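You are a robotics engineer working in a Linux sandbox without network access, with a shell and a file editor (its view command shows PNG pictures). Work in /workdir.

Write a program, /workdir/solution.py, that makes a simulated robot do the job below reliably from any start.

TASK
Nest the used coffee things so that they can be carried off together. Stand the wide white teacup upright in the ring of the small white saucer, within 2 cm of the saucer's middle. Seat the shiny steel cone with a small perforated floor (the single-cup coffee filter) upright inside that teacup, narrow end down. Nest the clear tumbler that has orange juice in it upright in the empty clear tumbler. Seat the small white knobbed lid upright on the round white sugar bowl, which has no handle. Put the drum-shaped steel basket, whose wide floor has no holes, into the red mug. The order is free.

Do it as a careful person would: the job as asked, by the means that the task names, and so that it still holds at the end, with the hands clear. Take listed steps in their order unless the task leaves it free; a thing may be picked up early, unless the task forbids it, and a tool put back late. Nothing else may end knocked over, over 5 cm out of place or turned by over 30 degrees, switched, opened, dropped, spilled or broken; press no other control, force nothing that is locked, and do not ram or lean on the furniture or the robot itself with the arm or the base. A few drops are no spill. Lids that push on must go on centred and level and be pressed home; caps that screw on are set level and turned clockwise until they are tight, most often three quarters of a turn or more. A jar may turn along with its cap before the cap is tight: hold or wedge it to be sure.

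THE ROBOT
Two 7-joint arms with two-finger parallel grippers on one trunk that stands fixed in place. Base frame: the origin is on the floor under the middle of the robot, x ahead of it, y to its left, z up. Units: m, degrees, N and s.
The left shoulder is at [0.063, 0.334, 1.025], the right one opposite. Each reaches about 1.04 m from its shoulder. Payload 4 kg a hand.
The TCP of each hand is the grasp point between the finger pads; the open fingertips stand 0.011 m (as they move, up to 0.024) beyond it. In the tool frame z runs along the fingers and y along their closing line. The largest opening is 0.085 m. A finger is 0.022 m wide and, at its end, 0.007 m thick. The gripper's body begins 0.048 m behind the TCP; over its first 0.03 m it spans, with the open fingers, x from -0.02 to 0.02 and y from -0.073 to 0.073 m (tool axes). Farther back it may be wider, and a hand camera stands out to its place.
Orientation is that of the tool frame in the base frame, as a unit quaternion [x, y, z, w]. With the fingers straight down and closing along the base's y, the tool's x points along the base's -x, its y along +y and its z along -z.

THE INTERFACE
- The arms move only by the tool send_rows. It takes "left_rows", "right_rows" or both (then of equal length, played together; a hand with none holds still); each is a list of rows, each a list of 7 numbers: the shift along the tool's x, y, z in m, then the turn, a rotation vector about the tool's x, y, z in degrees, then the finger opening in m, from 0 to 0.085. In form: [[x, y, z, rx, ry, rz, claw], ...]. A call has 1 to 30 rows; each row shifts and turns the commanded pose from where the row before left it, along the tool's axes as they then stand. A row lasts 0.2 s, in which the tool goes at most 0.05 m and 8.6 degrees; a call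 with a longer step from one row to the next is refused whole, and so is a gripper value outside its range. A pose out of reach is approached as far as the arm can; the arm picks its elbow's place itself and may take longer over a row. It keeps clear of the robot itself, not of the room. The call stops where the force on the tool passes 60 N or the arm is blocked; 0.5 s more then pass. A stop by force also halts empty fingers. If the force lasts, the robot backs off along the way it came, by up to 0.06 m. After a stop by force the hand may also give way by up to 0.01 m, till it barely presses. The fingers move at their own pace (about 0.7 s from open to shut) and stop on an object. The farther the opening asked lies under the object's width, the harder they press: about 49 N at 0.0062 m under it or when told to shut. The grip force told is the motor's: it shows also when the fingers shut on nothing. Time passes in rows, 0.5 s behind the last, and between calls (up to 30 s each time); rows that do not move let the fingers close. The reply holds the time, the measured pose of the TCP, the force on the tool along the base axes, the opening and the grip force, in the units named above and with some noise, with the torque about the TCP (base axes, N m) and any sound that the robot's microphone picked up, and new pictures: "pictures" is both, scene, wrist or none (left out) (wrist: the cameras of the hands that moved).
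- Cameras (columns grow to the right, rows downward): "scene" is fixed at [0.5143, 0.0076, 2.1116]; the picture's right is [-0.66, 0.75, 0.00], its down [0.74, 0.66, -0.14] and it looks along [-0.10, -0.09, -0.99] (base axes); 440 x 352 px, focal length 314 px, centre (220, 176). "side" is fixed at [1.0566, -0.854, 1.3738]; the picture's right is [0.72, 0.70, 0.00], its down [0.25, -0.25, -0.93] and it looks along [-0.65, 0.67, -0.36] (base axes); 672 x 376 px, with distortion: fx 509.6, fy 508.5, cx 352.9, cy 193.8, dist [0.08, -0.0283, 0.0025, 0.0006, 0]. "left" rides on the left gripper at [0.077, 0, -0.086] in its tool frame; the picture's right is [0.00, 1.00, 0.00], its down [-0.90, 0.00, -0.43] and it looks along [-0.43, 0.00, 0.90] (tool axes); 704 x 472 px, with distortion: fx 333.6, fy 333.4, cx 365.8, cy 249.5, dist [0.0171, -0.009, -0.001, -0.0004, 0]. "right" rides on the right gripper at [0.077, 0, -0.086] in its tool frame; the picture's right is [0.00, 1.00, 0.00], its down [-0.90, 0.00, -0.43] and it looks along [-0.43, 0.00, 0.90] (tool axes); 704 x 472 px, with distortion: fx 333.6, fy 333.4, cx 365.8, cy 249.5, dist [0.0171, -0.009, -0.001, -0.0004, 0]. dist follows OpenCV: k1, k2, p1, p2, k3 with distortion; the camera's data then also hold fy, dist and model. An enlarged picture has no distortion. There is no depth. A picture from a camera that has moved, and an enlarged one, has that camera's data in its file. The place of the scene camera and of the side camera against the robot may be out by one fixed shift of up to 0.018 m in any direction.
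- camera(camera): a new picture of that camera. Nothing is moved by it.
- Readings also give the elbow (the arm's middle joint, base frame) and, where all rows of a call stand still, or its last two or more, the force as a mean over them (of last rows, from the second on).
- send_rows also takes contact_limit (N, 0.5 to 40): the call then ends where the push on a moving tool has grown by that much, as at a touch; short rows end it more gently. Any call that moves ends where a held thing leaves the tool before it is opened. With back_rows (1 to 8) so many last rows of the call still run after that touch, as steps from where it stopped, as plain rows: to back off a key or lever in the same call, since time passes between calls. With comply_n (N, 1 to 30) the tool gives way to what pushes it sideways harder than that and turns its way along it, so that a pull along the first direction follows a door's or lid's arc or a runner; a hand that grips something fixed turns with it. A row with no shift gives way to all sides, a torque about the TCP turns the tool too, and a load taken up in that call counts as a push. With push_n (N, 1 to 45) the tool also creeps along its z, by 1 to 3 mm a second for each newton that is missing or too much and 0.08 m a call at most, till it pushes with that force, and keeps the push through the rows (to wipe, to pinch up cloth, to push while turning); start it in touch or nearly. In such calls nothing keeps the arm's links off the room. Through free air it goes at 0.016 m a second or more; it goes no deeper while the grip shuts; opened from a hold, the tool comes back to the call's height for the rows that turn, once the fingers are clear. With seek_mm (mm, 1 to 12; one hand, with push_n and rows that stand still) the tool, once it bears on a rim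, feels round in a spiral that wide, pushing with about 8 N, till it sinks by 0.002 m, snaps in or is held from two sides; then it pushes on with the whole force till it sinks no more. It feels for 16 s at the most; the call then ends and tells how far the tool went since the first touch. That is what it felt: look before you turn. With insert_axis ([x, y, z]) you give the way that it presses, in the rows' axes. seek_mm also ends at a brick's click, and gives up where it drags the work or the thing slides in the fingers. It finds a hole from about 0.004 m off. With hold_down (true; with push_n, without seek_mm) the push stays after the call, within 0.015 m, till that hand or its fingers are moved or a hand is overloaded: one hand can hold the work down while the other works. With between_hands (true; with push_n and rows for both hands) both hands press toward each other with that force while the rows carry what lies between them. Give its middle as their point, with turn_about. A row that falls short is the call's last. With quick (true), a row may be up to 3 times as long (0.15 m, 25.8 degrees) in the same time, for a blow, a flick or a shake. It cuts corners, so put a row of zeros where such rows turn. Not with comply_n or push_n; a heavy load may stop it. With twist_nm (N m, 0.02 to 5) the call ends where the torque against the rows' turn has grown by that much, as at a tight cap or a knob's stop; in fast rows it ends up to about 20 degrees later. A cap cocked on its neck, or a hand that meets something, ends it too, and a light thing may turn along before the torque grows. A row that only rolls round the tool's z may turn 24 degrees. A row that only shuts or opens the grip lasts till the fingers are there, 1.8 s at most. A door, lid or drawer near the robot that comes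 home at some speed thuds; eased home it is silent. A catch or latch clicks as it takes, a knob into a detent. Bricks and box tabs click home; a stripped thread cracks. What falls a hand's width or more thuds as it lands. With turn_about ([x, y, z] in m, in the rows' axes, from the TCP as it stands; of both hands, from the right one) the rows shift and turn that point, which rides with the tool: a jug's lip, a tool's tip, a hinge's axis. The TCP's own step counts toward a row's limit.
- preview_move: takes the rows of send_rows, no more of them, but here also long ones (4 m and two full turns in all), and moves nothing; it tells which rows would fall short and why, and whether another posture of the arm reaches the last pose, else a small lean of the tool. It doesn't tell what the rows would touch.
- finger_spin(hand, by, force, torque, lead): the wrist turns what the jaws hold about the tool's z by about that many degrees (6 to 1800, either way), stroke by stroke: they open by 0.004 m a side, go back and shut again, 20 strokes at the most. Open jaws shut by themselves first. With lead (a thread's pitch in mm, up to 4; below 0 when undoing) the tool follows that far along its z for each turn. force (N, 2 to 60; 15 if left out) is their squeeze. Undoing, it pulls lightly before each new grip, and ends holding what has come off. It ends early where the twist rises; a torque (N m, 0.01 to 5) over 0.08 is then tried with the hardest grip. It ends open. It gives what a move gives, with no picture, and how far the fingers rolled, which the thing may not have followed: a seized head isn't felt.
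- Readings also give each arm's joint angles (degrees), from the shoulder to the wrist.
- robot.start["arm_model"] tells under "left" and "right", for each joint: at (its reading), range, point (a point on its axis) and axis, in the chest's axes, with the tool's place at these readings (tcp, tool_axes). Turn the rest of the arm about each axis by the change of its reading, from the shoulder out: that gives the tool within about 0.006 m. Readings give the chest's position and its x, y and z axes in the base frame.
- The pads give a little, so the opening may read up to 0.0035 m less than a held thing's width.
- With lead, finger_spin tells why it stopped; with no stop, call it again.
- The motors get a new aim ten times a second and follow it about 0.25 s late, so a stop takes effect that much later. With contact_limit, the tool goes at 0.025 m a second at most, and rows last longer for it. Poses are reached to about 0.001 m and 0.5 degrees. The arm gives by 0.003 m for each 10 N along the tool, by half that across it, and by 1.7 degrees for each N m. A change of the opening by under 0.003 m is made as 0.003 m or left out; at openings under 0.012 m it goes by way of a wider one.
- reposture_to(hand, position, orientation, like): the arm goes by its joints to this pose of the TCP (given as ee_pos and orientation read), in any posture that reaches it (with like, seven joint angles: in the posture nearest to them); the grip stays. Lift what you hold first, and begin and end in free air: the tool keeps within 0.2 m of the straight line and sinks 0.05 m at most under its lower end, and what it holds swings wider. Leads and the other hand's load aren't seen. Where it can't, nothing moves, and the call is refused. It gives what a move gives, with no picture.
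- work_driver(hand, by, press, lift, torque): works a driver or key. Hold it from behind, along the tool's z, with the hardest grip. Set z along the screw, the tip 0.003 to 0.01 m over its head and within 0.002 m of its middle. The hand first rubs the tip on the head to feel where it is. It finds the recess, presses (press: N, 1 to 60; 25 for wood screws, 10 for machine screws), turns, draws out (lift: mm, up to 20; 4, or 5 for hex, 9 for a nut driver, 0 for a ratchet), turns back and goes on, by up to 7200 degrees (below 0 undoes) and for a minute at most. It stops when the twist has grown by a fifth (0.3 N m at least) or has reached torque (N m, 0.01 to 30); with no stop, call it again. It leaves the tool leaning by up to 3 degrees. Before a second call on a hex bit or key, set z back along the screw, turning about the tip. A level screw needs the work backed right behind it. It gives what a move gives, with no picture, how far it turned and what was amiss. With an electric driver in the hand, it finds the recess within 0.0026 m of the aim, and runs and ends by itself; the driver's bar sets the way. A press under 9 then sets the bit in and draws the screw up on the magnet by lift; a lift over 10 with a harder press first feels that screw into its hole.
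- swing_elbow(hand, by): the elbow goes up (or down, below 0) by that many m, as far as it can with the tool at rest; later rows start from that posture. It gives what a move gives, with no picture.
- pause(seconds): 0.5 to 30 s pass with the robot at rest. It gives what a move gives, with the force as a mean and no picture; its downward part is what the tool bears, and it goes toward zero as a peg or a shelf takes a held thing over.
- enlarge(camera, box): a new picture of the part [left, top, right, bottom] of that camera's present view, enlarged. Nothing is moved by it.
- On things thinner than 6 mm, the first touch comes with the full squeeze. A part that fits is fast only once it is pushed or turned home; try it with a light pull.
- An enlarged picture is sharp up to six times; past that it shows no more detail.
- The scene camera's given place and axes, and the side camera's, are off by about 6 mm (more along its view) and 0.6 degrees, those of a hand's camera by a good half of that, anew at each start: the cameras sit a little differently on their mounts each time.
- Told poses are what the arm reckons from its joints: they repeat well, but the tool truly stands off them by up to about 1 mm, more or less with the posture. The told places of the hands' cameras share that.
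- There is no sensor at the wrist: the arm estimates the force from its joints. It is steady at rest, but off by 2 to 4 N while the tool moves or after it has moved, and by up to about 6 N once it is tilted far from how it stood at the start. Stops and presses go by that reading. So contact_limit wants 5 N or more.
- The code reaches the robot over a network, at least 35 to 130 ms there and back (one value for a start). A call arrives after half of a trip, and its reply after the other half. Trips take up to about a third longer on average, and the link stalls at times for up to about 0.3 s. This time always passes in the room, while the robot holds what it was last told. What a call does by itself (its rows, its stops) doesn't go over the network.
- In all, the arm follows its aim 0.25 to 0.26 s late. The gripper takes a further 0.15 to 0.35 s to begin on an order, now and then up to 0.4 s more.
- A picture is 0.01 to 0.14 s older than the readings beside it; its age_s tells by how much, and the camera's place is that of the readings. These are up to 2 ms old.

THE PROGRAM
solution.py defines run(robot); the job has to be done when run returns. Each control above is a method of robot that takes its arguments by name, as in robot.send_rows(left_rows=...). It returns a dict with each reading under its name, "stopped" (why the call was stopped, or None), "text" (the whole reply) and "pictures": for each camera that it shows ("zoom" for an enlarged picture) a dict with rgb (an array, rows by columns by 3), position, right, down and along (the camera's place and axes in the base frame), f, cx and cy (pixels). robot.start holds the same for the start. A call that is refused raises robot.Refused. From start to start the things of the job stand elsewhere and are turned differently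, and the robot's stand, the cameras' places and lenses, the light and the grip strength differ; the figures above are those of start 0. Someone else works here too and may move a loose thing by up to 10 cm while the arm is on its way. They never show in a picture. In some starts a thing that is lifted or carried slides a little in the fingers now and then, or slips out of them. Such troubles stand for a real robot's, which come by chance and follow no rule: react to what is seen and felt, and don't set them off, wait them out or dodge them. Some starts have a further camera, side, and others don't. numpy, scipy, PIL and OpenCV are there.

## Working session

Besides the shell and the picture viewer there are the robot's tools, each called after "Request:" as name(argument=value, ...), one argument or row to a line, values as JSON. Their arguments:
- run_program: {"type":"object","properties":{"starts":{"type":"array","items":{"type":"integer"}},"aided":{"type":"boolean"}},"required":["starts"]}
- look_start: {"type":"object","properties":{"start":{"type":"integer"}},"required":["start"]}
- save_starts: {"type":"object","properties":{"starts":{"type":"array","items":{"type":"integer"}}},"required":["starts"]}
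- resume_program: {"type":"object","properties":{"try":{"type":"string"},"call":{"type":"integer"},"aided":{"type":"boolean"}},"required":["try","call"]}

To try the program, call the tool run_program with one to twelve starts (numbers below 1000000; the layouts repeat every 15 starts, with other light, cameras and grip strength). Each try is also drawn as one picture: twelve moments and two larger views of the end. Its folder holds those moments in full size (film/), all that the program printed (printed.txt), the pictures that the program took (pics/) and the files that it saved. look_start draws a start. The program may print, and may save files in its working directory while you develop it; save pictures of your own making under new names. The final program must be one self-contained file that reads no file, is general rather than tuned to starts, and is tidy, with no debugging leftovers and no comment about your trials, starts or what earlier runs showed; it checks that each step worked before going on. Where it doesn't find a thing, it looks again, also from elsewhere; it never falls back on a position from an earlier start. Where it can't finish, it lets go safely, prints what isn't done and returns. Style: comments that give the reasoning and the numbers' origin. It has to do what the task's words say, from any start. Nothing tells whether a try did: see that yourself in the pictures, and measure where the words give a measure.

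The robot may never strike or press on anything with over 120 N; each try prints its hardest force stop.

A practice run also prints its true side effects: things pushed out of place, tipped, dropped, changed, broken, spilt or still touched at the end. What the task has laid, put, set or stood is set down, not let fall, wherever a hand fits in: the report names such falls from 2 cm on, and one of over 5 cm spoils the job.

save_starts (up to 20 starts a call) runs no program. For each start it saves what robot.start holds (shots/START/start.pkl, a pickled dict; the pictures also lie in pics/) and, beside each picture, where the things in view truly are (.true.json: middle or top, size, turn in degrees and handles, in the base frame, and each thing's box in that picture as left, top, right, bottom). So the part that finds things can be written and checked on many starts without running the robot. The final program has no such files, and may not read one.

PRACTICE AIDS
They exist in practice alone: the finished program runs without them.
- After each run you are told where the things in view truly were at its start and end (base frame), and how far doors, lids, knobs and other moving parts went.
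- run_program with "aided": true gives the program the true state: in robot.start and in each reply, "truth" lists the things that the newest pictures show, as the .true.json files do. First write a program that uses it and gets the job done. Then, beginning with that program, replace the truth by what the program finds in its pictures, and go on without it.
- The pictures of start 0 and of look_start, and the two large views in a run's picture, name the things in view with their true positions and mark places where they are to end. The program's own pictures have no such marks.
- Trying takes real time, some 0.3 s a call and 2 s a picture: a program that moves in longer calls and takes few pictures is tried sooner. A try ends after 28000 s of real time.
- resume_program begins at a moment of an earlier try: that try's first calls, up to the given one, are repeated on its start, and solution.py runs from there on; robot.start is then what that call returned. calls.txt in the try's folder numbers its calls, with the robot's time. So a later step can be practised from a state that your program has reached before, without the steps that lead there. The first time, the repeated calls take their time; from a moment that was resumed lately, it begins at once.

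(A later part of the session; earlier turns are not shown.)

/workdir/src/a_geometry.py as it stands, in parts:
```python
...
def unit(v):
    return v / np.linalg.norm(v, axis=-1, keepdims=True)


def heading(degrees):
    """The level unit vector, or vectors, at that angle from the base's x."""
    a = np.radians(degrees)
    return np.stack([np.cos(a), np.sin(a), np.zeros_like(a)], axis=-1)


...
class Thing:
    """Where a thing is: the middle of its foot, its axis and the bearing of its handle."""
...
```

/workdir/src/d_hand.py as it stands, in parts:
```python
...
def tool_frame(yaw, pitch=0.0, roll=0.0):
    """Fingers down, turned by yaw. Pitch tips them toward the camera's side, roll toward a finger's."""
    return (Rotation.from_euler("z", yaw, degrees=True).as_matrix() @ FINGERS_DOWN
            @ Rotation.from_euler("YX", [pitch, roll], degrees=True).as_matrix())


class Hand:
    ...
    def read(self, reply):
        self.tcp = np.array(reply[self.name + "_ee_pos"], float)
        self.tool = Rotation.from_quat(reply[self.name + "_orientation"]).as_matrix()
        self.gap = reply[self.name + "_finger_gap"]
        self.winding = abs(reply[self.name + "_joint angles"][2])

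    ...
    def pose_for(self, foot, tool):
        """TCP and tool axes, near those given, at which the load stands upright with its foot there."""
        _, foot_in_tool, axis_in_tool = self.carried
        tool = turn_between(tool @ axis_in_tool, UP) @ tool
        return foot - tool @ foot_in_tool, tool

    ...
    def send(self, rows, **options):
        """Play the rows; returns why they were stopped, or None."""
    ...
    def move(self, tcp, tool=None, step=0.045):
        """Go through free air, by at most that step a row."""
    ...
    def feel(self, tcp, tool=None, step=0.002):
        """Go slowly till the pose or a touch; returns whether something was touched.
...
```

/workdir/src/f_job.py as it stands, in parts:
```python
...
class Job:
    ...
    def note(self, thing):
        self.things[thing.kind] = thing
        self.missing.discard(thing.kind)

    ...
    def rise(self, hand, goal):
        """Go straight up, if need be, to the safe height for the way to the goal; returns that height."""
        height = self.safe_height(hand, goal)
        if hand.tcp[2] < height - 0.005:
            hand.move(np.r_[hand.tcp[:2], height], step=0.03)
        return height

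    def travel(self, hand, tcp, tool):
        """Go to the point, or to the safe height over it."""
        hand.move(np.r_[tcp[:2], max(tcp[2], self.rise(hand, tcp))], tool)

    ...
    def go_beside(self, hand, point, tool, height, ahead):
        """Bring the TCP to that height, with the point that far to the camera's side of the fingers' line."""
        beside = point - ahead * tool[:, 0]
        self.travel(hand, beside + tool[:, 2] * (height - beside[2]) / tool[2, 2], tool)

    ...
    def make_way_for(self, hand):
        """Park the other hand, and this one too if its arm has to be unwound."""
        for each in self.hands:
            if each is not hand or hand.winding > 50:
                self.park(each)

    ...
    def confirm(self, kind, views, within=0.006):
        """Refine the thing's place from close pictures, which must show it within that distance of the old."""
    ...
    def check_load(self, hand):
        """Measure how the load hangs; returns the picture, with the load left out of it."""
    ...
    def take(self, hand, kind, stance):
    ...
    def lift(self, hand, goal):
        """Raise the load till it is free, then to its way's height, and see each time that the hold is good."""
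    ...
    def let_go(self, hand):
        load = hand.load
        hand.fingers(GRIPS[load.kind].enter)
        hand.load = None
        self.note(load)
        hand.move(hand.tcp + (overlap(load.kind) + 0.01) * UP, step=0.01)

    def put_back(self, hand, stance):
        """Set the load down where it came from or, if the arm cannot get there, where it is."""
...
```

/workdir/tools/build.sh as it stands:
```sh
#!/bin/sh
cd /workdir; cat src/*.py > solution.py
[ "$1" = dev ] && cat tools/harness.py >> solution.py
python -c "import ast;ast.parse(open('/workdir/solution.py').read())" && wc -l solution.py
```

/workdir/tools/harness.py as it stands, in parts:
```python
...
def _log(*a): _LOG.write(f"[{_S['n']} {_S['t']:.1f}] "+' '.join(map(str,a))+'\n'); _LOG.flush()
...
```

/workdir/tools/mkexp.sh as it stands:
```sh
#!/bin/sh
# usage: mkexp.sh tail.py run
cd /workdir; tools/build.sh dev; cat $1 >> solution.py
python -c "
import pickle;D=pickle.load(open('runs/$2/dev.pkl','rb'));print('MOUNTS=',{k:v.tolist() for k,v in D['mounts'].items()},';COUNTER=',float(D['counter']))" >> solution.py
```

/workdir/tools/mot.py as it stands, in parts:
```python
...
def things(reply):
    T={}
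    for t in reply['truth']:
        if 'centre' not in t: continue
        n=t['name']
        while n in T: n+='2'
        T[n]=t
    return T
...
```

```bash
cd /workdir; cat > tools/exp_drum.py <<'E'

def play(hand,poses,**o):
    rows,place,axes=[],hand.tcp,hand.tool
    for p,a in poses:
        rows.append([*((p-place)@axes).tolist(),*Rotation.from_matrix(axes.T@a).as_rotvec(degrees=True).tolist(),float(hand.gap_asked)]); place,axes=p,a
    return hand.send(rows,**o)
def state():
    d=[t for t in _S['truth'] if t[0]=='drum'][0]; m=[t for t in _S['truth'] if t[0]=='mug'][0]
    return f"z{(d[1][2]-1.005+0.0117)*1000:.0f} t{d[2]} d{_r((d[1]-m[1])[:2],0)} mt{m[2]}",d,m
def flange_pose(hand,p,tool,tilt=0.0):
    tcp,tl=hand.pose_for(p-0.0234*UP,tool); R=Rotation.from_rotvec(tilt*tl[:,1],degrees=True).as_matrix()
    return p+R@(tcp-p),R@tl
def plain(hand,c,tool):
    hand.move(*flange_pose(hand,c+0.010*UP,tool),step=0.02); s=state()[0]
    return s,hand.feel(*flange_pose(hand,c-0.008*UP,tool),step=0.003)
def helix(hand,c,tool):
    hand.move(*flange_pose(hand,c+0.003*UP,tool),step=0.01); s=state()[0]
    P=[flange_pose(hand,c+(0.003-0.0004*i)*UP+0.0015*heading(60*i),tool) for i in range(1,19)]+[flange_pose(hand,c-0.008*UP,tool)]
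    return s,bool(play(hand,P,contact_limit=6))
def slant(hand,c,tool):
    low=unit(np.cross(tool[:,1],UP)); T=12
    low*= -np.sign((Rotation.from_rotvec(T*tool[:,1],degrees=True).as_matrix()@low)[2])
    hand.move(*flange_pose(hand,c+0.012*UP-0.002*low,tool,T),step=0.01); s=state()[0]
    P=[flange_pose(hand,c+z*UP+0.002*np.clip(-z/0.004,-1,1)*low,tool,T) for z in np.arange(0.010,-0.0101,-0.002)]+[flange_pose(hand,c-0.011*UP+0.001*low,tool,T/2),flange_pose(hand,c-0.011*UP,tool)]
    return s,bool(play(hand,P,contact_limit=6))
def _run0(robot):
    job=Job(robot); hand=job.hands[1]; job.counter=COUNTER
    for h in job.hands: h.mount=np.array(MOUNTS[h.name])
    job.make_way_for(hand); robot.camera(camera='scene')
    for f,r,a in TRIALS:
        _,d,m=state(); job.note(Thing('drum',np.r_[d[1][:2],COUNTER])); job.note(Thing('mug',np.r_[m[1][:2],COUNTER]))
        if d[2]>20 or d[1][2]>0.925: _log('TRIAL lost',state()[0]); return
        stance=(150,0,1); tool=tool_frame(165); off=r*heading(a)
        job.take(hand,'drum',stance); top=job.things['mug'].top; job.lift(hand,top)
        job.go_beside(hand, top, tool, hand.pose_for(top + 0.015 * UP, tool)[0][2], 0.072)
        host=job.confirm('mug',[job.check_load(hand)],0.02)
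        job.travel(hand,*hand.pose_for(host.top+off,tool))
        s,stop=globals()[f](hand,host.top+off,tool)
        _log('TRIAL',f,_r(off[:2]),s,'->',stop,state()[0])
        t=state()[1]; hand.move(hand.tcp+np.r_[0,0,0.0],step=0.005); hand.move(hand.tcp+0.045*UP,step=0.008)
        job.put_back(hand,stance); job.rise(hand,hand.tcp)
TRIALS=[(f,0.002,a) for a in (0,180,90,270,45,225,135,315) for f in ('helix','slant','plain')]
E
tools/mkexp.sh tools/exp_drum.py 027_start80
```

```text
1124 solution.py
```

Request:
resume_program(
  try="027_start80",
  call=105,
  aided=true,
)

```text
start 80: the program ran to its end; ended at 210 s after 21 calls; force stops 0; side effects: blind basket is still touched; picture: runs/028_start80/film.png
truly, at the start (base frame, m): teacup middle [0.444, 0.386, 0.941], turned -90.0 degrees; saucer middle [0.578, 0.157, 0.92], turned 5.0 degrees; single filter basket middle [0.432, 0.061, 0.923], turned -26.0 degrees; teacup top [0.444, 0.398, 0.917], turned -90.0 degrees; sugar bowl lid middle [0.46, -0.07, 0.928], turned -90.0 degrees; sugar bowl middle [0.584, -0.018, 0.942], turned -33.0 degrees; tumbler middle [0.519, -0.17, 0.956], turned 5.0 degrees; tumbler middle [0.477, -0.492, 0.956], turned 140.0 degrees; blind filter basket middle [0.626, -0.219, 0.922], turned -3.0 degrees; mug middle [0.55, -0.366, 0.957], turned 9.0 degrees
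truly, at the end (base frame, m): teacup middle [0.576, 0.143, 0.947], turned -105.0 degrees; saucer middle [0.578, 0.157, 0.92], turned 5.0 degrees; single filter basket middle [0.579, 0.154, 0.936], turned -26.0 degrees; teacup top [0.579, 0.155, 0.923], turned -105.0 degrees; sugar bowl lid middle [0.583, -0.018, 0.986], turned -60.0 degrees; sugar bowl middle [0.584, -0.018, 0.942], turned -33.0 degrees; tumbler middle [0.519, -0.17, 0.956], turned 5.0 degrees; tumbler middle [0.477, -0.492, 0.956], turned 140.0 degrees; blind filter basket middle [0.534, -0.378, 1.023], turned 13.0 degrees; mug middle [0.549, -0.368, 0.957], turned 13.0 degrees; steel milk jug middle [0.76, -0.54, 0.965], turned 110.0 degrees; sponge middle [0.695, -0.67, 0.926]; yellow microfibre cloth middle [0.773, -0.075, 0.915], its own corners [[0.682, 0.079, 0.916], [0.673, -0.214, 0.925], [0.867, -0.23, 0.914], [0.874, 0.073, 0.913]], 98% lying open; grinder brush middle [0.677, 0.651, 0.92], turned -88.0 degrees; measuring jug middle [0.83, -0.705, 0.982], turned -105.0 degrees
truly, parts that move: power button slides from 0 (shut) to 2 (open) mm: -0 at the start, -0 to -0 on the way, -0 at the end; one-cup button slides from 0 (shut) to 2 (open) mm: -0 at the start, -0 to -0 on the way, -0 at the end; two-cup button slides from 0 (shut) to 2 (open) mm: -0 at the start, -0 to -0 on the way, -0 at the end; grind size dial turns from 0 (shut) to 120 (open) degrees: 60 at the start, 60 to 60 on the way, 60 at the end; hot water button slides from 0 (shut) to 2 (open) mm: -0 at the start, -0 to -0 on the way, -0 at the end; grind button slides from 0 (shut) to 2 (open) mm: -0 at the start, -0 to -0 on the way, -0 at the end; steam knob turns from 0 (shut) to 90 (open) degrees: 0 at the start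, 0 to 0 on the way, 0 at the end; top drawer slides from 0 (shut) to 475 (open) mm: 0 at the start, 0 to 0 on the way, 0 at the end
 in run
    try: _run0(_Robot(robot))
         ~~~~~^^^^^^^^^^^^^^^
  File "solution.py", line 1165, in _run0
    job.put_back(hand,stance); job.rise(hand,hand.tcp)
    ~~~~~~~~~~~~^^^^^^^^^^^^^
  File "solution.py", line 987, in put_back
    self.check_load(hand)
    ~~~~~~~~~~~~~~~^^^^^^
  File "solution.py", line 865, in check_load
    self.doubt(load.kind, "is no longer in the hand")
    ~~~~~~~~~~^^^^^^^^^^^^^^^^^^^^^^^^^^^^^^^^^^^^^^^
  File "solution.py", line 737, in doubt
    raise Setback(f"the {SHAPES[kind].label} {why}")
<run_path>.Setback: the drum basket is no longer in the hand
```

```bash
cd /workdir; grep -E 'TRIAL|REFUSED|Setback' runs/028_start80/log.txt | sed 's/, /,/g; s/\.0//g' | cut -c1-130
```

```text
[18 206.5] TRIAL helix [2,0] z4 t1 d[1,-2] mt0 -> False z-15 t15 d[3,-4] mt2
    raise Setback(f"the {SHAPES[kind].label} {why}")
<run_path>.Setback: the drum basket is no longer in the hand
```

```bash
cd /workdir; python - <<'E'
p='tools/exp_drum.py'; s=open(p).read()
s=s.replace("        job.put_back(hand,stance); job.rise(hand,hand.tcp)\n","""        hand.carried=hand.gripped; tcp,tl=hand.pose_for(np.array([0.626,-0.219,COUNTER+0.002+0.0006*t[2]]),tool_frame(150)); job.travel(hand,tcp,tl); hand.move(tcp,tl,step=0.02); job.let_go(hand); job.rise(hand,hand.tcp); robot.camera(camera='scene')
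""").replace("('helix','slant','plain')","('slant','plain')")
open(p,'w').write(s)
E
tools/mkexp.sh tools/exp_drum.py 027_start80
```

```text
1124 solution.py
```

Request:
resume_program(
  try="027_start80",
  call=105,
  aided=true,
)

```text
start 80: the program ran to its end; ended at 252 s after 51 calls; force stops 0; side effects: none; picture: runs/029_start80/film.png
truly, at the start (base frame, m): teacup middle [0.444, 0.386, 0.941], turned -90.0 degrees; saucer middle [0.578, 0.157, 0.92], turned 5.0 degrees; single filter basket middle [0.432, 0.061, 0.923], turned -26.0 degrees; teacup top [0.444, 0.398, 0.917], turned -90.0 degrees; sugar bowl lid middle [0.46, -0.07, 0.928], turned -90.0 degrees; sugar bowl middle [0.584, -0.018, 0.942], turned -33.0 degrees; tumbler middle [0.519, -0.17, 0.956], turned 5.0 degrees; tumbler middle [0.477, -0.492, 0.956], turned 140.0 degrees; blind filter basket middle [0.626, -0.219, 0.922], turned -3.0 degrees; mug middle [0.55, -0.366, 0.957], turned 9.0 degrees
truly, at the end (base frame, m): teacup middle [0.576, 0.143, 0.947], turned -105.0 degrees; saucer middle [0.578, 0.157, 0.92], turned 5.0 degrees; single filter basket middle [0.579, 0.154, 0.936], turned -26.0 degrees; teacup top [0.579, 0.155, 0.923], turned -105.0 degrees; sugar bowl lid middle [0.583, -0.018, 0.986], turned -60.0 degrees; sugar bowl middle [0.584, -0.018, 0.942], turned -33.0 degrees; tumbler middle [0.519, -0.17, 0.956], turned 5.0 degrees; tumbler middle [0.477, -0.492, 0.956], turned 140.0 degrees; blind filter basket middle [0.535, -0.372, 0.935], turned 5.0 degrees; mug middle [0.55, -0.366, 0.957], turned 11.0 degrees; yellow microfibre cloth middle [0.773, -0.075, 0.915], its own corners [[0.682, 0.079, 0.916], [0.673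, -0.214, 0.925], [0.867, -0.23, 0.914], [0.874, 0.073, 0.913]], 98% lying open; steam wand middle [0.953, -0.199, 1.093], turned to -0.0 degrees (shut 0.0, open 38.0); hot water button middle [0.907, -0.101, 1.202], slid to -0.0 (shut 0.0, open 0.002); two-cup button middle [0.907, -0.067, 1.202], slid to -0.0 (shut 0.0, open 0.002); drip tray middle [0.952, -0.05, 0.939], turned -90.0 degrees; steam knob middle [0.935, -0.188, 1.228], turned to 0.0 degrees (shut 0.0, open 90.0)
truly, parts that move: two-cup button slides from 0 (shut) to 2 (open) mm: -0 at the start, -0 to -0 on the way, -0 at the end; hot water button slides from 0 (shut) to 2 (open) mm: -0 at the start, -0 to -0 on the way, -0 at the end; one-cup button slides from 0 (shut) to 2 (open) mm: -0 at the start, -0 to -0 on the way, -0 at the end; power button slides from 0 (shut) to 2 (open) mm: -0 at the start, -0 to -0 on the way, -0 at the end; steam wand turns from 0 (shut) to 38 (open) degrees: -0 at the start, -0 to -0 on the way, -0 at the end; steam knob turns from 0 (shut) to 90 (open) degrees: 0 at the start, 0 to 0 on the way, 0 at the end
```

```bash
cd /workdir; grep -E 'TRIAL|REFUSED|Setback' runs/029_start80/log.txt | sed 's/, /,/g; s/\.0//g' | cut -c1-130
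```

```text
[18 205.9] TRIAL slant [2,0] z12 t25 d[8,-2] mt3 -> False z-11 t15 d[5,-2] mt0
[43 239] TRIAL plain [2,0] z11 t1 d[3,-2] mt0 -> True z-28 t15 d[3,-1] mt0
[51 251.9] TRIAL lost z-58 t14 d[3,-3] mt0
```

```bash
cd /workdir && ls && wc -l src/*.py && cat src/f_job.py
```

```text
pics
runs
shots
solution.py
src
src_v1
src_v2
start0
tools
view
  116 src/a_geometry.py
  159 src/b_vision.py
  148 src/c_search.py
  149 src/d_hand.py
  114 src/e_plan.py
  355 src/f_job.py
 1041 total


# ---------------------------------------------------------------------------------------------
# The job
# ---------------------------------------------------------------------------------------------

# The left hand's poses for the survey (x, y, z, yaw, pitch); the right hand takes their mirror
# images. They show each place in reach two to five times. The differing yaws and pitches are what
# separates a camera's mounting error from the counter's height.
SURVEY = [(0.50, 0.08, 1.24, 120, 30), (0.55, 0.07, 1.24, 180, 22), (0.48, 0.28, 1.20, 180, 0),
          (0.42, 0.38, 1.22, 215, 45), (0.48, 0.52, 1.24, 145, 20), (0.46, 0.54, 1.24, 225, 15),
          (0.48, 0.52, 1.24, 270, 22)]
PARK = (0.38, 0.56, 1.22, 215, 0)  # out of the other arm's way and over the tallest stack
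WORKSPACE = ((0.55, 0.0), (0.32, 0.85))  # middle and half size of what the arms reach
HOVER = 0.09  # from this far over its grip, a thing shows whole past the fingers
SHIFTED = 0.10  # how far the other worker may have moved a thing
# Lid, basket and tumbler have about 0.002 m of play in their hosts. Where looking does not find
# the way in, the aim goes round by a good half of that play.
NUDGES = list(0.0012 * heading([0, 180, 60, 240, 120, 300]))


class Job:
    def __init__(self, robot):
        self.robot = robot
        self.hands = [Hand(robot, name) for name in SHOULDERS]
        self.counter = None
        self.things = {}  # each kind where it was last seen
        self.missing = set(SHAPES)  # kinds that have to be looked for before they are used
        self.given_up = set()  # kinds that were looked for everywhere in vain
        self.done = set()  # kinds that were seen to sit in their hosts

    # -- what is known

    def riders(self, kind):
        """The kind itself and all that sits in or on it."""
        return {kind}.union(*(self.riders(rider) for rider in self.done if SEATS[rider].host == kind))

    def others(self, *kinds):
        left_out = set().union(*map(self.riders, kinds))
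        return [thing for kind, thing in self.things.items() if kind not in left_out]

    def note(self, thing):
        self.things[thing.kind] = thing
        self.missing.discard(thing.kind)

    def doubt(self, kind, why):
        """Give up the step: the thing and all on it have to be found anew."""
        unsure = self.riders(kind)
        self.missing |= unsure
        self.done -= unsure
        raise Setback(f"the {SHAPES[kind].label} {why}")

    # -- getting about

    def safe_height(self, hand, goal):
        """The TCP's height at which hand and load pass over all that is, or may now be, near the way."""
        load, way = hand.load, np.linspace(hand.tcp, goal, 20)
        # Hand and load reach 0.07 m to the side; they hang by up to 0.024 m or the load's height.
        tops = [thing.top[2] for thing in (self.others(load.kind) if load else self.others())
                if apart(way, thing.foot).min() < thing.shape.radius + 0.07 + SHIFTED]
        hang = max(0.024, hand.tcp[2] - load.foot[2]) if load else 0.024
        return max(tops + [self.counter or 0.0]) + hang + 0.015

    def rise(self, hand, goal):
        """Go straight up, if need be, to the safe height for the way to the goal; returns that height."""
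        height = self.safe_height(hand, goal)
        if hand.tcp[2] < height - 0.005:
            hand.move(np.r_[hand.tcp[:2], height], step=0.03)
        return height

    def travel(self, hand, tcp, tool):
        """Go to the point, or to the safe height over it."""
        hand.move(np.r_[tcp[:2], max(tcp[2], self.rise(hand, tcp))], tool)

    def go_mirrored(self, hand, pose, shift=(0.0, 0.0, 0.0)):
        x, y, z, yaw, pitch = pose
        self.travel(hand, np.array([x, hand.side * y, z]) + shift, tool_frame(hand.side * yaw, pitch))

    def go_beside(self, hand, point, tool, height, ahead):
        """Bring the TCP to that height, with the point that far to the camera's side of the fingers' line."""
        beside = point - ahead * tool[:, 0]
        self.travel(hand, beside + tool[:, 2] * (height - beside[2]) / tool[2, 2], tool)

    def park(self, hand):
        if np.linalg.norm(hand.tcp * [1, hand.side, 1] - PARK[:3]) > 0.02:
            self.go_mirrored(hand, PARK)
        if hand.winding > 20:
            hand.unwind()

    def make_way_for(self, hand):
        """Park the other hand, and this one too if its arm has to be unwound."""
        for each in self.hands:
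            if each is not hand or hand.winding > 50:
                self.park(each)

    def eye_for(self, place):
        """The handiest hand to look at the place, and its axes for looking."""
        hand = min(self.hands, key=lambda each: apart(each.shoulder, place) + 0.5 * apart(each.tcp, place))
        self.make_way_for(hand)
        hand.gap_asked = OPEN
        return hand, tool_frame(bearing(place - hand.shoulder) + 180, 20)

    # -- looking

    def survey(self, shift=(0.0, 0.0, 0.0), views=()):
        """Look over the whole counter with both hands, for all that is missing."""
        views = list(views)
        for hand in self.hands:
            self.make_way_for(hand)
            hand.gap_asked = OPEN
            for pose in SURVEY:
                # A picture from short of its pose is as good: it carries the camera's place.
                with suppress(Setback):
                    self.go_mirrored(hand, pose, shift)
                views.append(hand.view())
        if self.counter is None:
            calibration = calibrate(views)
            if calibration is None:
                return
            mounts, self.counter = calibration
            for hand in self.hands:
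                hand.mount = mounts[hand.name]
            for view in views:
                view.set_mount(mounts[view.hand])
        for kind in SHAPES:
            if kind in self.missing:
                self.pick_out(kind, views, *WORKSPACE)

    def pick_out(self, kind, views, middle, reach):
        known = [other for other in self.others(kind) if other.kind not in self.missing]
        thing = search(kind, views, self.counter, middle, reach, known)
        if thing:
            self.note(thing)

    def look_around(self, kind):
        """Look for a thing from three places over where it last was."""
        last = np.r_[self.things[kind].foot[:2], self.counter + 0.05]
        hand, tool = self.eye_for(last)
        views = []
        for ahead, aside in ((0.15, 0.04), (0.07, -0.04), (0.01, 0.04)):
            self.go_beside(hand, last + aside * tool[:, 1], tool, self.counter + 0.24, ahead)
            views.append(hand.view())
        self.pick_out(kind, views, last[:2], (SHIFTED + 0.05,) * 2)

    def locate(self, kind):
        """The thing as last seen. If it is missing, look round its last place, in its host, then everywhere."""
        if kind not in self.given_up:
            if kind in self.missing and kind in self.things:
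                self.look_around(kind)
                if kind in self.missing and kind in SEATS:
                    self.inspect(kind)
            for shift in ((-0.04, 0.05, 0.0), (-0.02, -0.05, -0.02)):
                if kind in self.missing:
                    self.survey(shift)
        if kind in self.missing:
            self.given_up.add(kind)
            raise Setback(f"the {SHAPES[kind].label} is not to be seen")
        return self.things[kind]

    def confirm(self, kind, views, within=0.006):
        """Refine the thing's place from close pictures, which must show it within that distance of the old."""
        thing, score = fit(self.things[kind], views, 0.003)
        # Fingers hide part of it, and nothing else is taken for it this near, so less evidence will do.
        if not convincing(thing, score, 0.7) or apart(thing.foot, self.things[kind].foot) > within:
            self.doubt(kind, "is not where it was")
        self.note(thing)
        return thing

    def check_load(self, hand):
        """Measure how the load hangs; returns the picture, with the load left out of it."""
        view, load = hand.view(), hand.load
        grip = GRIPS[load.kind]
        thing, score = fit_held(hand.in_base(*hand.gripped), view, overlap(load.kind), grip.swing)
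        seen = convincing(thing, score, 0.8)
        if not (hand.gap > grip.width - 0.003 if grip.width else seen):
            # The fingers may be inside of it, so they stay narrow till they are up.
            hand.load, hand.gap_asked = None, min(grip.enter, grip.hold)
            self.note(Thing(load.kind, np.r_[load.foot[:2], self.counter]))
            self.doubt(load.kind, "is no longer in the hand")
        if seen:
            hand.load = load = thing
        outline = [(load.shape.radius, 0.0), (load.shape.radius, load.shape.rings[0][1])]
        view.hide(circles(outline, load.foot[None], load.axis[None], 24).reshape(-1, 3))
        return view

    def inspect(self, kind):
        """Look from two places whether the thing sits in its host, and note what is seen."""
        seat = SEATS[kind]
        host = self.locate(seat.host)
        top = seated(kind, host).top
        hand, tool = self.eye_for(top)
        views = []
        for ahead in (0.01, 0.08):
            self.go_beside(hand, top, tool, top[2] + 0.11, ahead)
            views.append(hand.view())
        # The lid and the upper tumbler cover the rims by which their hosts are known.
        if SHAPES[kind].radius < host.shape.rings[0][0]:
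            host = self.confirm(seat.host, views)
        goal = seated(kind, host)
        if kind == "drum":
            # Deep in the mug it shows no clear rings, but it hides the floor.
            thing = goal
            there = sits = not floor_is_bare(host, views[0])
        else:
            thing, score = fit(goal, views, 0.003, 0.003, 5)
            there = convincing(thing, score)
            sits = (there and apart(thing.foot, goal.foot) < seat.play and thing.tilt < seat.tilt
                    and thing.foot[2] - goal.foot[2] < seat.slack)
        self.done = self.done | {kind} if sits else self.done - {kind}
        if there:
            self.note(thing)
        else:
            self.missing.add(kind)

    # -- handling

    def take(self, hand, kind, stance):
        grip = GRIPS[kind]
        hand.gap_asked = grip.enter
        tcp, tool = grip_pose(self.things[kind], *stance)
        self.travel(hand, tcp + HOVER * UP, tool)
        # The second look, with the fingertips just over the thing's top, shows that it stands still.
        for height, within in ((HOVER, 0.006), (overlap(kind) + 0.012, 0.003)):
            if np.linalg.norm(tcp + height * UP - hand.tcp) > 0.01:
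                hand.move(tcp + height * UP, tool, step=0.03)
            tcp, tool = grip_pose(self.confirm(kind, [hand.view()], within), *stance)
        hand.move(tcp + (overlap(kind) + 0.005) * UP, tool)
        hand.feel(tcp, tool, step=0.004)
        if hand.tcp[2] > tcp[2] + 0.003:
            self.doubt(kind, "was in the fingers' way")
        hand.fingers(grip.hold)
        if grip.width and abs(hand.gap - grip.width) > 0.003:
            hand.fingers(grip.enter)
            self.doubt(kind, "was not between the fingers")
        hand.load = self.things[kind]
        hand.gripped = hand.carried

    def lift(self, hand, goal):
        """Raise the load till it is free, then to its way's height, and see each time that the hold is good."""
        kind, hang = hand.load.kind, hand.tcp[2] - hand.load.foot[2]
        free = hand.tcp[2] + 0.02
        for height, step in ((free, 0.008), (max(free, self.safe_height(hand, goal)), 0.03)):
            hand.move(np.r_[hand.tcp[:2], height], step=step)
            self.check_load(hand)
            if hand.tcp[2] - hand.load.foot[2] - hang > max(0.005, overlap(kind) / 3):
                raise Setback(f"the {SHAPES[kind].label} has slid too far in the fingers")

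    def lower(self, hand, foot, tool, start, slack):
        """Lower the load from the height start onto that place by feel; returns whether it came to rest there."""
        firm = GRIPS[hand.load.kind].width
        hand.move(*hand.pose_for(np.r_[foot[:2], start], tool), step=0.02)
        # A firm hold feels the seat. A soft one would give, so it just goes to the seat's height.
        hand.feel(*hand.pose_for(foot - (slack + 0.003 if firm else 0.0) * UP, tool), step=0.002 if firm else 0.004)
        if abs(hand.load.foot[2] - foot[2]) > slack:
            self.check_load(hand)  # it may only have slid in the fingers
        return abs(hand.load.foot[2] - foot[2]) <= slack

    def work_in(self, hand, foot, tool):
        """Bring the tumbler down to where it wedges.

        Off the middle, its foot can catch on the host's wall about 0.006 m short of that. It is then
        raised off the catch, but not out of the host, and lowered again a little to the side.
        """
        for nudge in NUDGES:
            if hand.load.foot[2] > foot[2] + 0.003:
                self.lower(hand, foot + nudge, tool, foot[2] + 0.0095, SEATS["juice"].slack)

    def put(self, hand, tool):
        kind = hand.load.kind
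        seat = SEATS[kind]
        for nudge in [0.0, 0.0] + NUDGES:
            # With the host right under the camera, one picture shows both it and the load, and the
            # camera's own error drops out of the step between them.
            top = self.things[seat.host].top
            self.go_beside(hand, top, tool, hand.pose_for(top + 0.015 * UP, tool)[0][2], CAMERA_IN_TOOL[0] - 0.005)
            host = self.confirm(seat.host, [self.check_load(hand)])
            foot = seated(kind, host).foot + nudge
            self.travel(hand, *hand.pose_for(host.top + nudge, tool))
            if self.lower(hand, foot, tool, host.top[2] + 0.007, seat.slack):
                break
        else:
            raise Setback(f"the {SHAPES[kind].label} did not go into its place")
        if kind == "juice":
            self.work_in(hand, foot, tool)
        elif not GRIPS[kind].width:
            # A soft hold has felt nothing, so see that the host is still round it.
            self.confirm(seat.host, [hand.view()])
        self.let_go(hand)

    def let_go(self, hand):
        load = hand.load
        hand.fingers(GRIPS[load.kind].enter)
        hand.load = None
        self.note(load)
        hand.move(hand.tcp + (overlap(load.kind) + 0.01) * UP, step=0.01)

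    def put_back(self, hand, stance):
        """Set the load down where it came from or, if the arm cannot get there, where it is."""
        origin = self.things[hand.load.kind]
        tool = grip_pose(origin, *stance)[1]
        self.check_load(hand)
        if apart(hand.load.foot, origin.foot) > 0.02:
            with suppress(Setback):
                self.travel(hand, *hand.pose_for(origin.foot, tool))
            self.check_load(hand)
        foot = np.r_[hand.load.foot[:2], origin.foot[2]]
        self.lower(hand, foot, tool, min(hand.load.foot[2], foot[2] + 0.02), 0.005)
        hand.load = Thing(origin.kind, foot, origin.axis)
        self.let_go(hand)

    def transfer(self, kind):
        host, thing = self.locate(SEATS[kind].host), self.locate(kind)
        if kind in self.done:
            return
        hand, stance, tool = plan(self.hands, thing, host, self.others(kind, host.kind))
        self.make_way_for(hand)
        try:
            self.take(hand, kind, stance)
            self.lift(hand, host.top)
            self.put(hand, tool)
        finally:
            with suppress(Setback):
                if hand.load:
                    self.put_back(hand, stance)
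            self.rise(hand, hand.tcp)
        self.inspect(kind)

    def attempt(self, step, *arguments):
        try:
            step(*arguments)
        except Setback as setback:
            print(f"Setback: {setback}.")

    def work(self):
        self.attempt(self.survey, (0.0, 0.0, 0.0), [hand.view(self.robot.start) for hand in self.hands])
        for _ in range(3):
            for kind, _ in product(SEATS, range(4)):
                if kind not in self.done and not {kind, SEATS[kind].host} & self.given_up:
                    self.attempt(self.transfer, kind)
            # What was done earlier may have been moved since.
            for kind in reversed(SEATS):
                if kind in self.done:
                    self.attempt(self.inspect, kind)
            if all(kind in self.done or {kind, seat.host} & self.given_up for kind, seat in SEATS.items()):
                break
        for hand in self.hands:
            self.attempt(self.park, hand)


def run(robot):
    job = Job(robot)
    job.work()
    for kind, seat in SEATS.items():
        if kind not in job.done:
            print(f"Not done: the {SHAPES[kind].label} is not seated in or on the {SHAPES[seat.host].label}.")
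```

```bash
cd /workdir && cat src/d_hand.py src/e_plan.py
```

```text
# ---------------------------------------------------------------------------------------------
# Moving
# ---------------------------------------------------------------------------------------------

UPPER_ARM, FOREARM, WRIST = 0.4208, 0.3143, 0.3095  # link lengths, from the robot's arm model
SHOULDERS = {"left": np.array([0.063, 0.334, 1.025]), "right": np.array([0.063, -0.334, 1.025])}
FINGERS_DOWN = np.diag([-1.0, 1.0, -1.0])


class Setback(Exception):
    """A step did not work out; the job goes on from a fresh look."""


def tool_frame(yaw, pitch=0.0, roll=0.0):
    """Fingers down, turned by yaw. Pitch tips them toward the camera's side, roll toward a finger's."""
    return (Rotation.from_euler("z", yaw, degrees=True).as_matrix() @ FINGERS_DOWN
            @ Rotation.from_euler("YX", [pitch, roll], degrees=True).as_matrix())


class Hand:
    """One arm, moved to poses that are given in the base frame."""

    def __init__(self, robot, name):
        self.robot, self.name, self.shoulder = robot, name, SHOULDERS[name]
        self.side = np.sign(self.shoulder[1])
        self.mount = np.zeros(6)
        self.read(robot.start)
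        self.gap_asked = min(self.gap, OPEN)
        # Kind, foot and axis of the held thing in the tool frame: as it was gripped, and as last seen.
        self.gripped = self.carried = None

    def read(self, reply):
        self.tcp = np.array(reply[self.name + "_ee_pos"], float)
        self.tool = Rotation.from_quat(reply[self.name + "_orientation"]).as_matrix()
        self.gap = reply[self.name + "_finger_gap"]
        self.winding = abs(reply[self.name + "_joint angles"][2])

    def in_base(self, kind, foot, axis):
        return Thing(kind, self.tcp + self.tool @ foot, self.tool @ axis)

    @property
    def load(self):
        """The held thing as it now hangs, or None."""
        return self.carried and self.in_base(*self.carried)

    @load.setter
    def load(self, thing):
        self.carried = thing and (thing.kind, (thing.foot - self.tcp) @ self.tool, thing.axis @ self.tool)

    def pose_for(self, foot, tool):
        """TCP and tool axes, near those given, at which the load stands upright with its foot there."""
        _, foot_in_tool, axis_in_tool = self.carried
        tool = turn_between(tool @ axis_in_tool, UP) @ tool
        return foot - tool @ foot_in_tool, tool

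    def view(self, reply=None):
        reply = reply or self.robot.camera(camera=self.name)
        return View(reply["pictures"][self.name], self.name, self.tcp, self.tool, self.gap, self.mount)

    def angles(self, tcp, tool):
        """Yaw, pitch and roll. The wrist's stop lies where the yaw is the arm's own bearing, so the
        yaw is counted up from there and a turn between two poses never crosses it."""
        yaw, pitch, roll = Rotation.from_matrix(tool @ FINGERS_DOWN).as_euler("ZYX", degrees=True)
        arm = bearing(tcp - self.shoulder)
        return np.array([arm + (yaw - arm) % 360, pitch, -roll])

    def reaches(self, tcp, tool):
        """With the elbow up: the arm stays just short of straight, the wrist within its 117 degrees of bend."""
        to_wrist = tcp - WRIST * tool[:, 2] - self.shoulder
        span = np.linalg.norm(to_wrist)
        if not 0.3 < span < UPPER_ARM + FOREARM - 0.01:
            return False
        slope = np.arcsin(to_wrist[2] / span) - np.arccos(
            (FOREARM ** 2 + span ** 2 - UPPER_ARM ** 2) / (2 * FOREARM * span))
        forearm = np.cos(slope) * heading(bearing(to_wrist)) + np.sin(slope) * UP
        return forearm @ tool[:, 2] > np.cos(np.radians(114))

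    def leaned(self, tcp, tool):
        """The tool's axes, with the fingers leaning outward as little as it takes to reach the point."""
        hinge = heading(bearing(tcp - self.shoulder) - 90)
        for lean in range(0, 40, 2):
            tried = Rotation.from_rotvec(lean * hinge, degrees=True).as_matrix() @ tool
            if self.reaches(tcp, tried):
                return tried
        return tool

    def send(self, rows, **options):
        """Play the rows; returns why they were stopped, or None."""
        for first in range(0, len(rows), 30):
            try:
                reply = self.robot.send_rows(**{self.name + "_rows": rows[first:first + 30]}, **options)
            except self.robot.Refused as refusal:
                raise Setback(f"the {self.name} arm refused a move: {refusal}") from refusal
            self.read(reply)
            if reply["stopped"]:
                return reply["stopped"]
        return None

    def rows_to(self, tcp, tool, shares):
        """Rows that end at these shares of the straight way to the pose."""
        start, goal = self.angles(self.tcp, self.tool), self.angles(tcp, tool)
        rows, place, axes = [], self.tcp, self.tool
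        for share in shares:
            next_place = self.tcp + share * (tcp - self.tcp)
            next_axes = tool_frame(*(start + share * (goal - start)))
            turn = Rotation.from_matrix(axes.T @ next_axes).as_rotvec(degrees=True)
            rows.append([*((next_place - place) @ axes).tolist(), *turn.tolist(), float(self.gap_asked)])
            place, axes = next_place, next_axes
        return rows

    def move(self, tcp, tool=None, step=0.045):
        """Go through free air, by at most that step a row."""
        tool = self.leaned(tcp, self.tool if tool is None else tool)
        turn = np.abs(self.angles(tcp, tool) - self.angles(self.tcp, self.tool)).sum()
        count = max(np.linalg.norm(tcp - self.tcp) / step, turn / 8.4)
        # A load is eased in and out, on a cosine whose top speed is pi / 2 times its mean.
        count = int(count * (np.pi / 2 if self.carried else 1)) + 1
        shares = np.arange(1, count + 1) / count
        stopped = self.send(self.rows_to(tcp, tool, (1 - np.cos(np.pi * shares)) / 2 if self.carried else shares))
        if stopped:
            raise Setback(f"the {self.name} arm was stopped: {stopped}")
        if np.linalg.norm(tcp - self.tcp) > 0.01:
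            raise Setback(f"the {self.name} arm fell short")

    def feel(self, tcp, tool=None, step=0.002):
        """Go slowly till the pose or a touch; returns whether something was touched.

        6 N lies just above the noise of the force reading.
        """
        count = int(np.linalg.norm(tcp - self.tcp) / step) + 1
        rows = self.rows_to(tcp, self.tool if tool is None else tool, np.arange(1, count + 1) / count)
        return bool(self.send(rows, contact_limit=6))

    def fingers(self, gap):
        self.gap_asked = gap
        self.send([[0, 0, 0, 0, 0, 0, gap]] * 3)

    def unwind(self):
        """Go back to the plain posture, with the whole arm in one upright plane.

        While the upper arm stands upright, joints 1 and 3 turn about one line and can creep against
        each other till one meets its stop.
        """
        plain = [float(-self.side * bearing(self.tcp - self.shoulder)), 15, 0, 70, 0, 95, 0]
        with suppress(self.robot.Refused):
            self.read(self.robot.reposture_to(hand=self.name, position=self.tcp.tolist(), like=plain,
                                              orientation=Rotation.from_matrix(self.tool).as_quat().tolist()))


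# ---------------------------------------------------------------------------------------------
# Planning
# ---------------------------------------------------------------------------------------------

# How a thing is taken. The hand aims at the point that lies `height` over the thing's foot and
# `aside` from its axis, and puts that point `depth` beyond the TCP. The fingers come with the
# opening `enter` and go to `hold`; `width` is what they then read. The thing may hang askew by
# about `swing`. Each grip is as deep as the thing allows, so that a slide does not lose it.
Grip = namedtuple("Grip", "height aside depth roll pitches enter hold width swing")
GRIPS = {
    # The teacup is wider than the hand opens: pinch its wall, rolled with its flare. The tips go
    # 0.027 m deep, which is still over the cone's flange if that should sit in it.
    "teacup": Grip(0.0624, 0.0425, -0.003, 8, (0, 15), 0.030, 0.0, 0.0048, 4),
    # No finger fits between a basket and its host, so the fingers spread inside the basket. Their
    # joints give, which makes a soft hold that the opening does not show. The tips go down to the
    # basket's floor or taper, where the upright wall bears on their backs.
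    "cone": Grip(0.0145, 0.0, fingertip(0.037), 0, (0, 10), 0.020, 0.037, None, 3),
    "drum": Grip(0.0064, 0.0, fingertip(0.037), 0, (0, 10), 0.020, 0.037, None, 3),
    # The knob lies 0.01 m up the pads, which keeps the tips off the dome. The lid hangs level from it.
    "lid": Grip(0.031, 0.0, 0.014, 0, (10, 20), 0.040, 0.0, 0.0195, 0),
    # The tumbler all but fills the open hand and would hang by two points of its rim, so its wall
    # is pinched too. The rim lies at the pads' upper end, and the tips stay 0.03 m over the juice.
    "juice": Grip(0.092, 0.038, -0.010, 3, (0, 15), 0.030, 0.0, 0.0048, 4),
}

# Where a thing ends, in the order of work: hosts before what they carry, the tallest stack last.
# Seated, its foot is `height` over the host's, give or take `slack`; one that has caught on a rim
# is higher than that. It may be seen `play` off the host's axis and leaning by `tilt`.
Seat = namedtuple("Seat", "host height slack play tilt")
SEATS = {
    "teacup": Seat("saucer", 0.006, 0.0035, 0.010, 5),
    "cone": Seat("teacup", 0.007, 0.005, 0.008, 8),
    # Caught on the bowl's rim, the lid's skirt holds it 0.007 m higher; let go, it leans by 8 degrees.
    "lid": Seat("bowl", 0.058, 0.0045, 0.004, 5.5),
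    # This is as deep as the knuckles let the hand into the mug. The basket then wedges 0.009 m
    # lower or, a little aslant, glides on to the floor; any way of lying in the mug will do.
    "drum": Seat("mug", 0.0536, 0.005, None, None),
    # The tumblers hardly taper, so one wedges in the other after 0.018 m.
    "juice": Seat("glass", 0.074, 0.009, 0.010, 10),
}

# The gripper's body, its camera and the box opposite, as points in the tool frame.
HAND_BODY = np.vstack([box_corners((-0.02, 0.02), (-0.04, 0.0, 0.04), [-0.048]),
                       box_corners((-0.055, 0.0, 0.05, 0.10), (-0.035, 0.035), [-0.075])])


def hand_points(tcp, tool, gap):
    return tcp + np.vstack(finger_parts(gap) + [HAND_BODY]) @ tool.T


def clearance(points, thing, body=True):
    """How far the points stay from the thing's handle and body, each taken as an upright cylinder."""
    cylinders = [(thing.foot, thing.shape.radius, thing.shape.height)] if body else []
    if thing.shape.handle:
        reach, height = thing.shape.handle
        if thing.handle is None:
            cylinders.append((thing.foot, reach, height))
        else:
            cylinders.append((thing.foot + (reach - 0.015) * heading(thing.handle), 0.015, height))
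    return min((np.maximum(apart(points, foot) - radius, points[:, 2] - foot[2] - height).min()
                for foot, radius, height in cylinders), default=np.inf)


def overlap(kind):
    """How far the fingertips reach down past the thing's top."""
    grip = GRIPS[kind]
    return fingertip(grip.width or grip.hold) - grip.depth + SHAPES[kind].height - grip.height


def grip_pose(thing, yaw, pitch, side):
    """TCP and tool axes that take the thing; side tells at which finger a pinched thing hangs."""
    grip, lean = GRIPS[thing.kind], turn_between(UP, thing.axis)
    tool = lean @ tool_frame(yaw, pitch, -side * grip.roll)
    aim = thing.at(grip.height) - side * grip.aside * lean @ tool_frame(yaw)[:, 1]
    return aim - grip.depth * tool[:, 2], tool


def pose_cost(hand, tcp, tool, gap, handled, others):
    """Low for a pose with room round the hand and the wrist far from its stop; infinite out of reach."""
    yaw = hand.angles(tcp, tool)[0] - bearing(tcp - hand.shoulder)
    # Reach is also needed 0.03 m higher, where the fingers or the load come free.
    if abs(yaw - 180) > 150 or not hand.reaches(tcp + 0.03 * UP, tool):
        return np.inf
    points = hand_points(tcp, tool, gap)
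    room = min([clearance(points, other) for other in others] + [clearance(points, handled, False)])
    return (max(0.0, 0.03 - room) / 0.01) ** 2 + ((yaw - 180) / 120) ** 2


def seated(kind, host):
    return Thing(kind, host.at(SEATS[kind].height))


def plan(hands, thing, host, others):
    """The best hand for a move, its stance (yaw, pitch, side) for taking, and its axes for placing."""
    grip, goal = GRIPS[thing.kind], seated(thing.kind, host)
    yaws = np.arange(0, 360, 15)
    best_cost, best = np.inf, None
    for hand, pitch, side in product(hands, grip.pitches, (1, -1) if grip.aside else (1,)):
        take, put = (np.array([pose_cost(hand, *grip_pose(at, yaw, pitch, side), grip.enter, handled, rest)
                               for yaw in yaws])
                     for at, handled, rest in ((thing, thing, others + [host]), (goal, host, others)))
        turn = (yaws[:, None] - yaws + 180) % 360 - 180
        stretch = sum(apart(at.foot, hand.shoulder) for at in (thing, host))
        # The smaller pitch holds more surely; the greater is there for its longer reach.
        cost = take[:, None] + put + (turn / 120) ** 2 + 3 * stretch + 0.5 * pitch
        first, second = np.unravel_index(np.argmin(cost), cost.shape)
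        if cost[first, second] < best_cost:
            best_cost = cost[first, second]
            best = hand, (yaws[first], pitch, side), grip_pose(goal, yaws[second], pitch, side)[1]
    if best is None:
        raise Setback(f"no hand reaches both the {thing.shape.label} and the {host.shape.label}")
    return best
```

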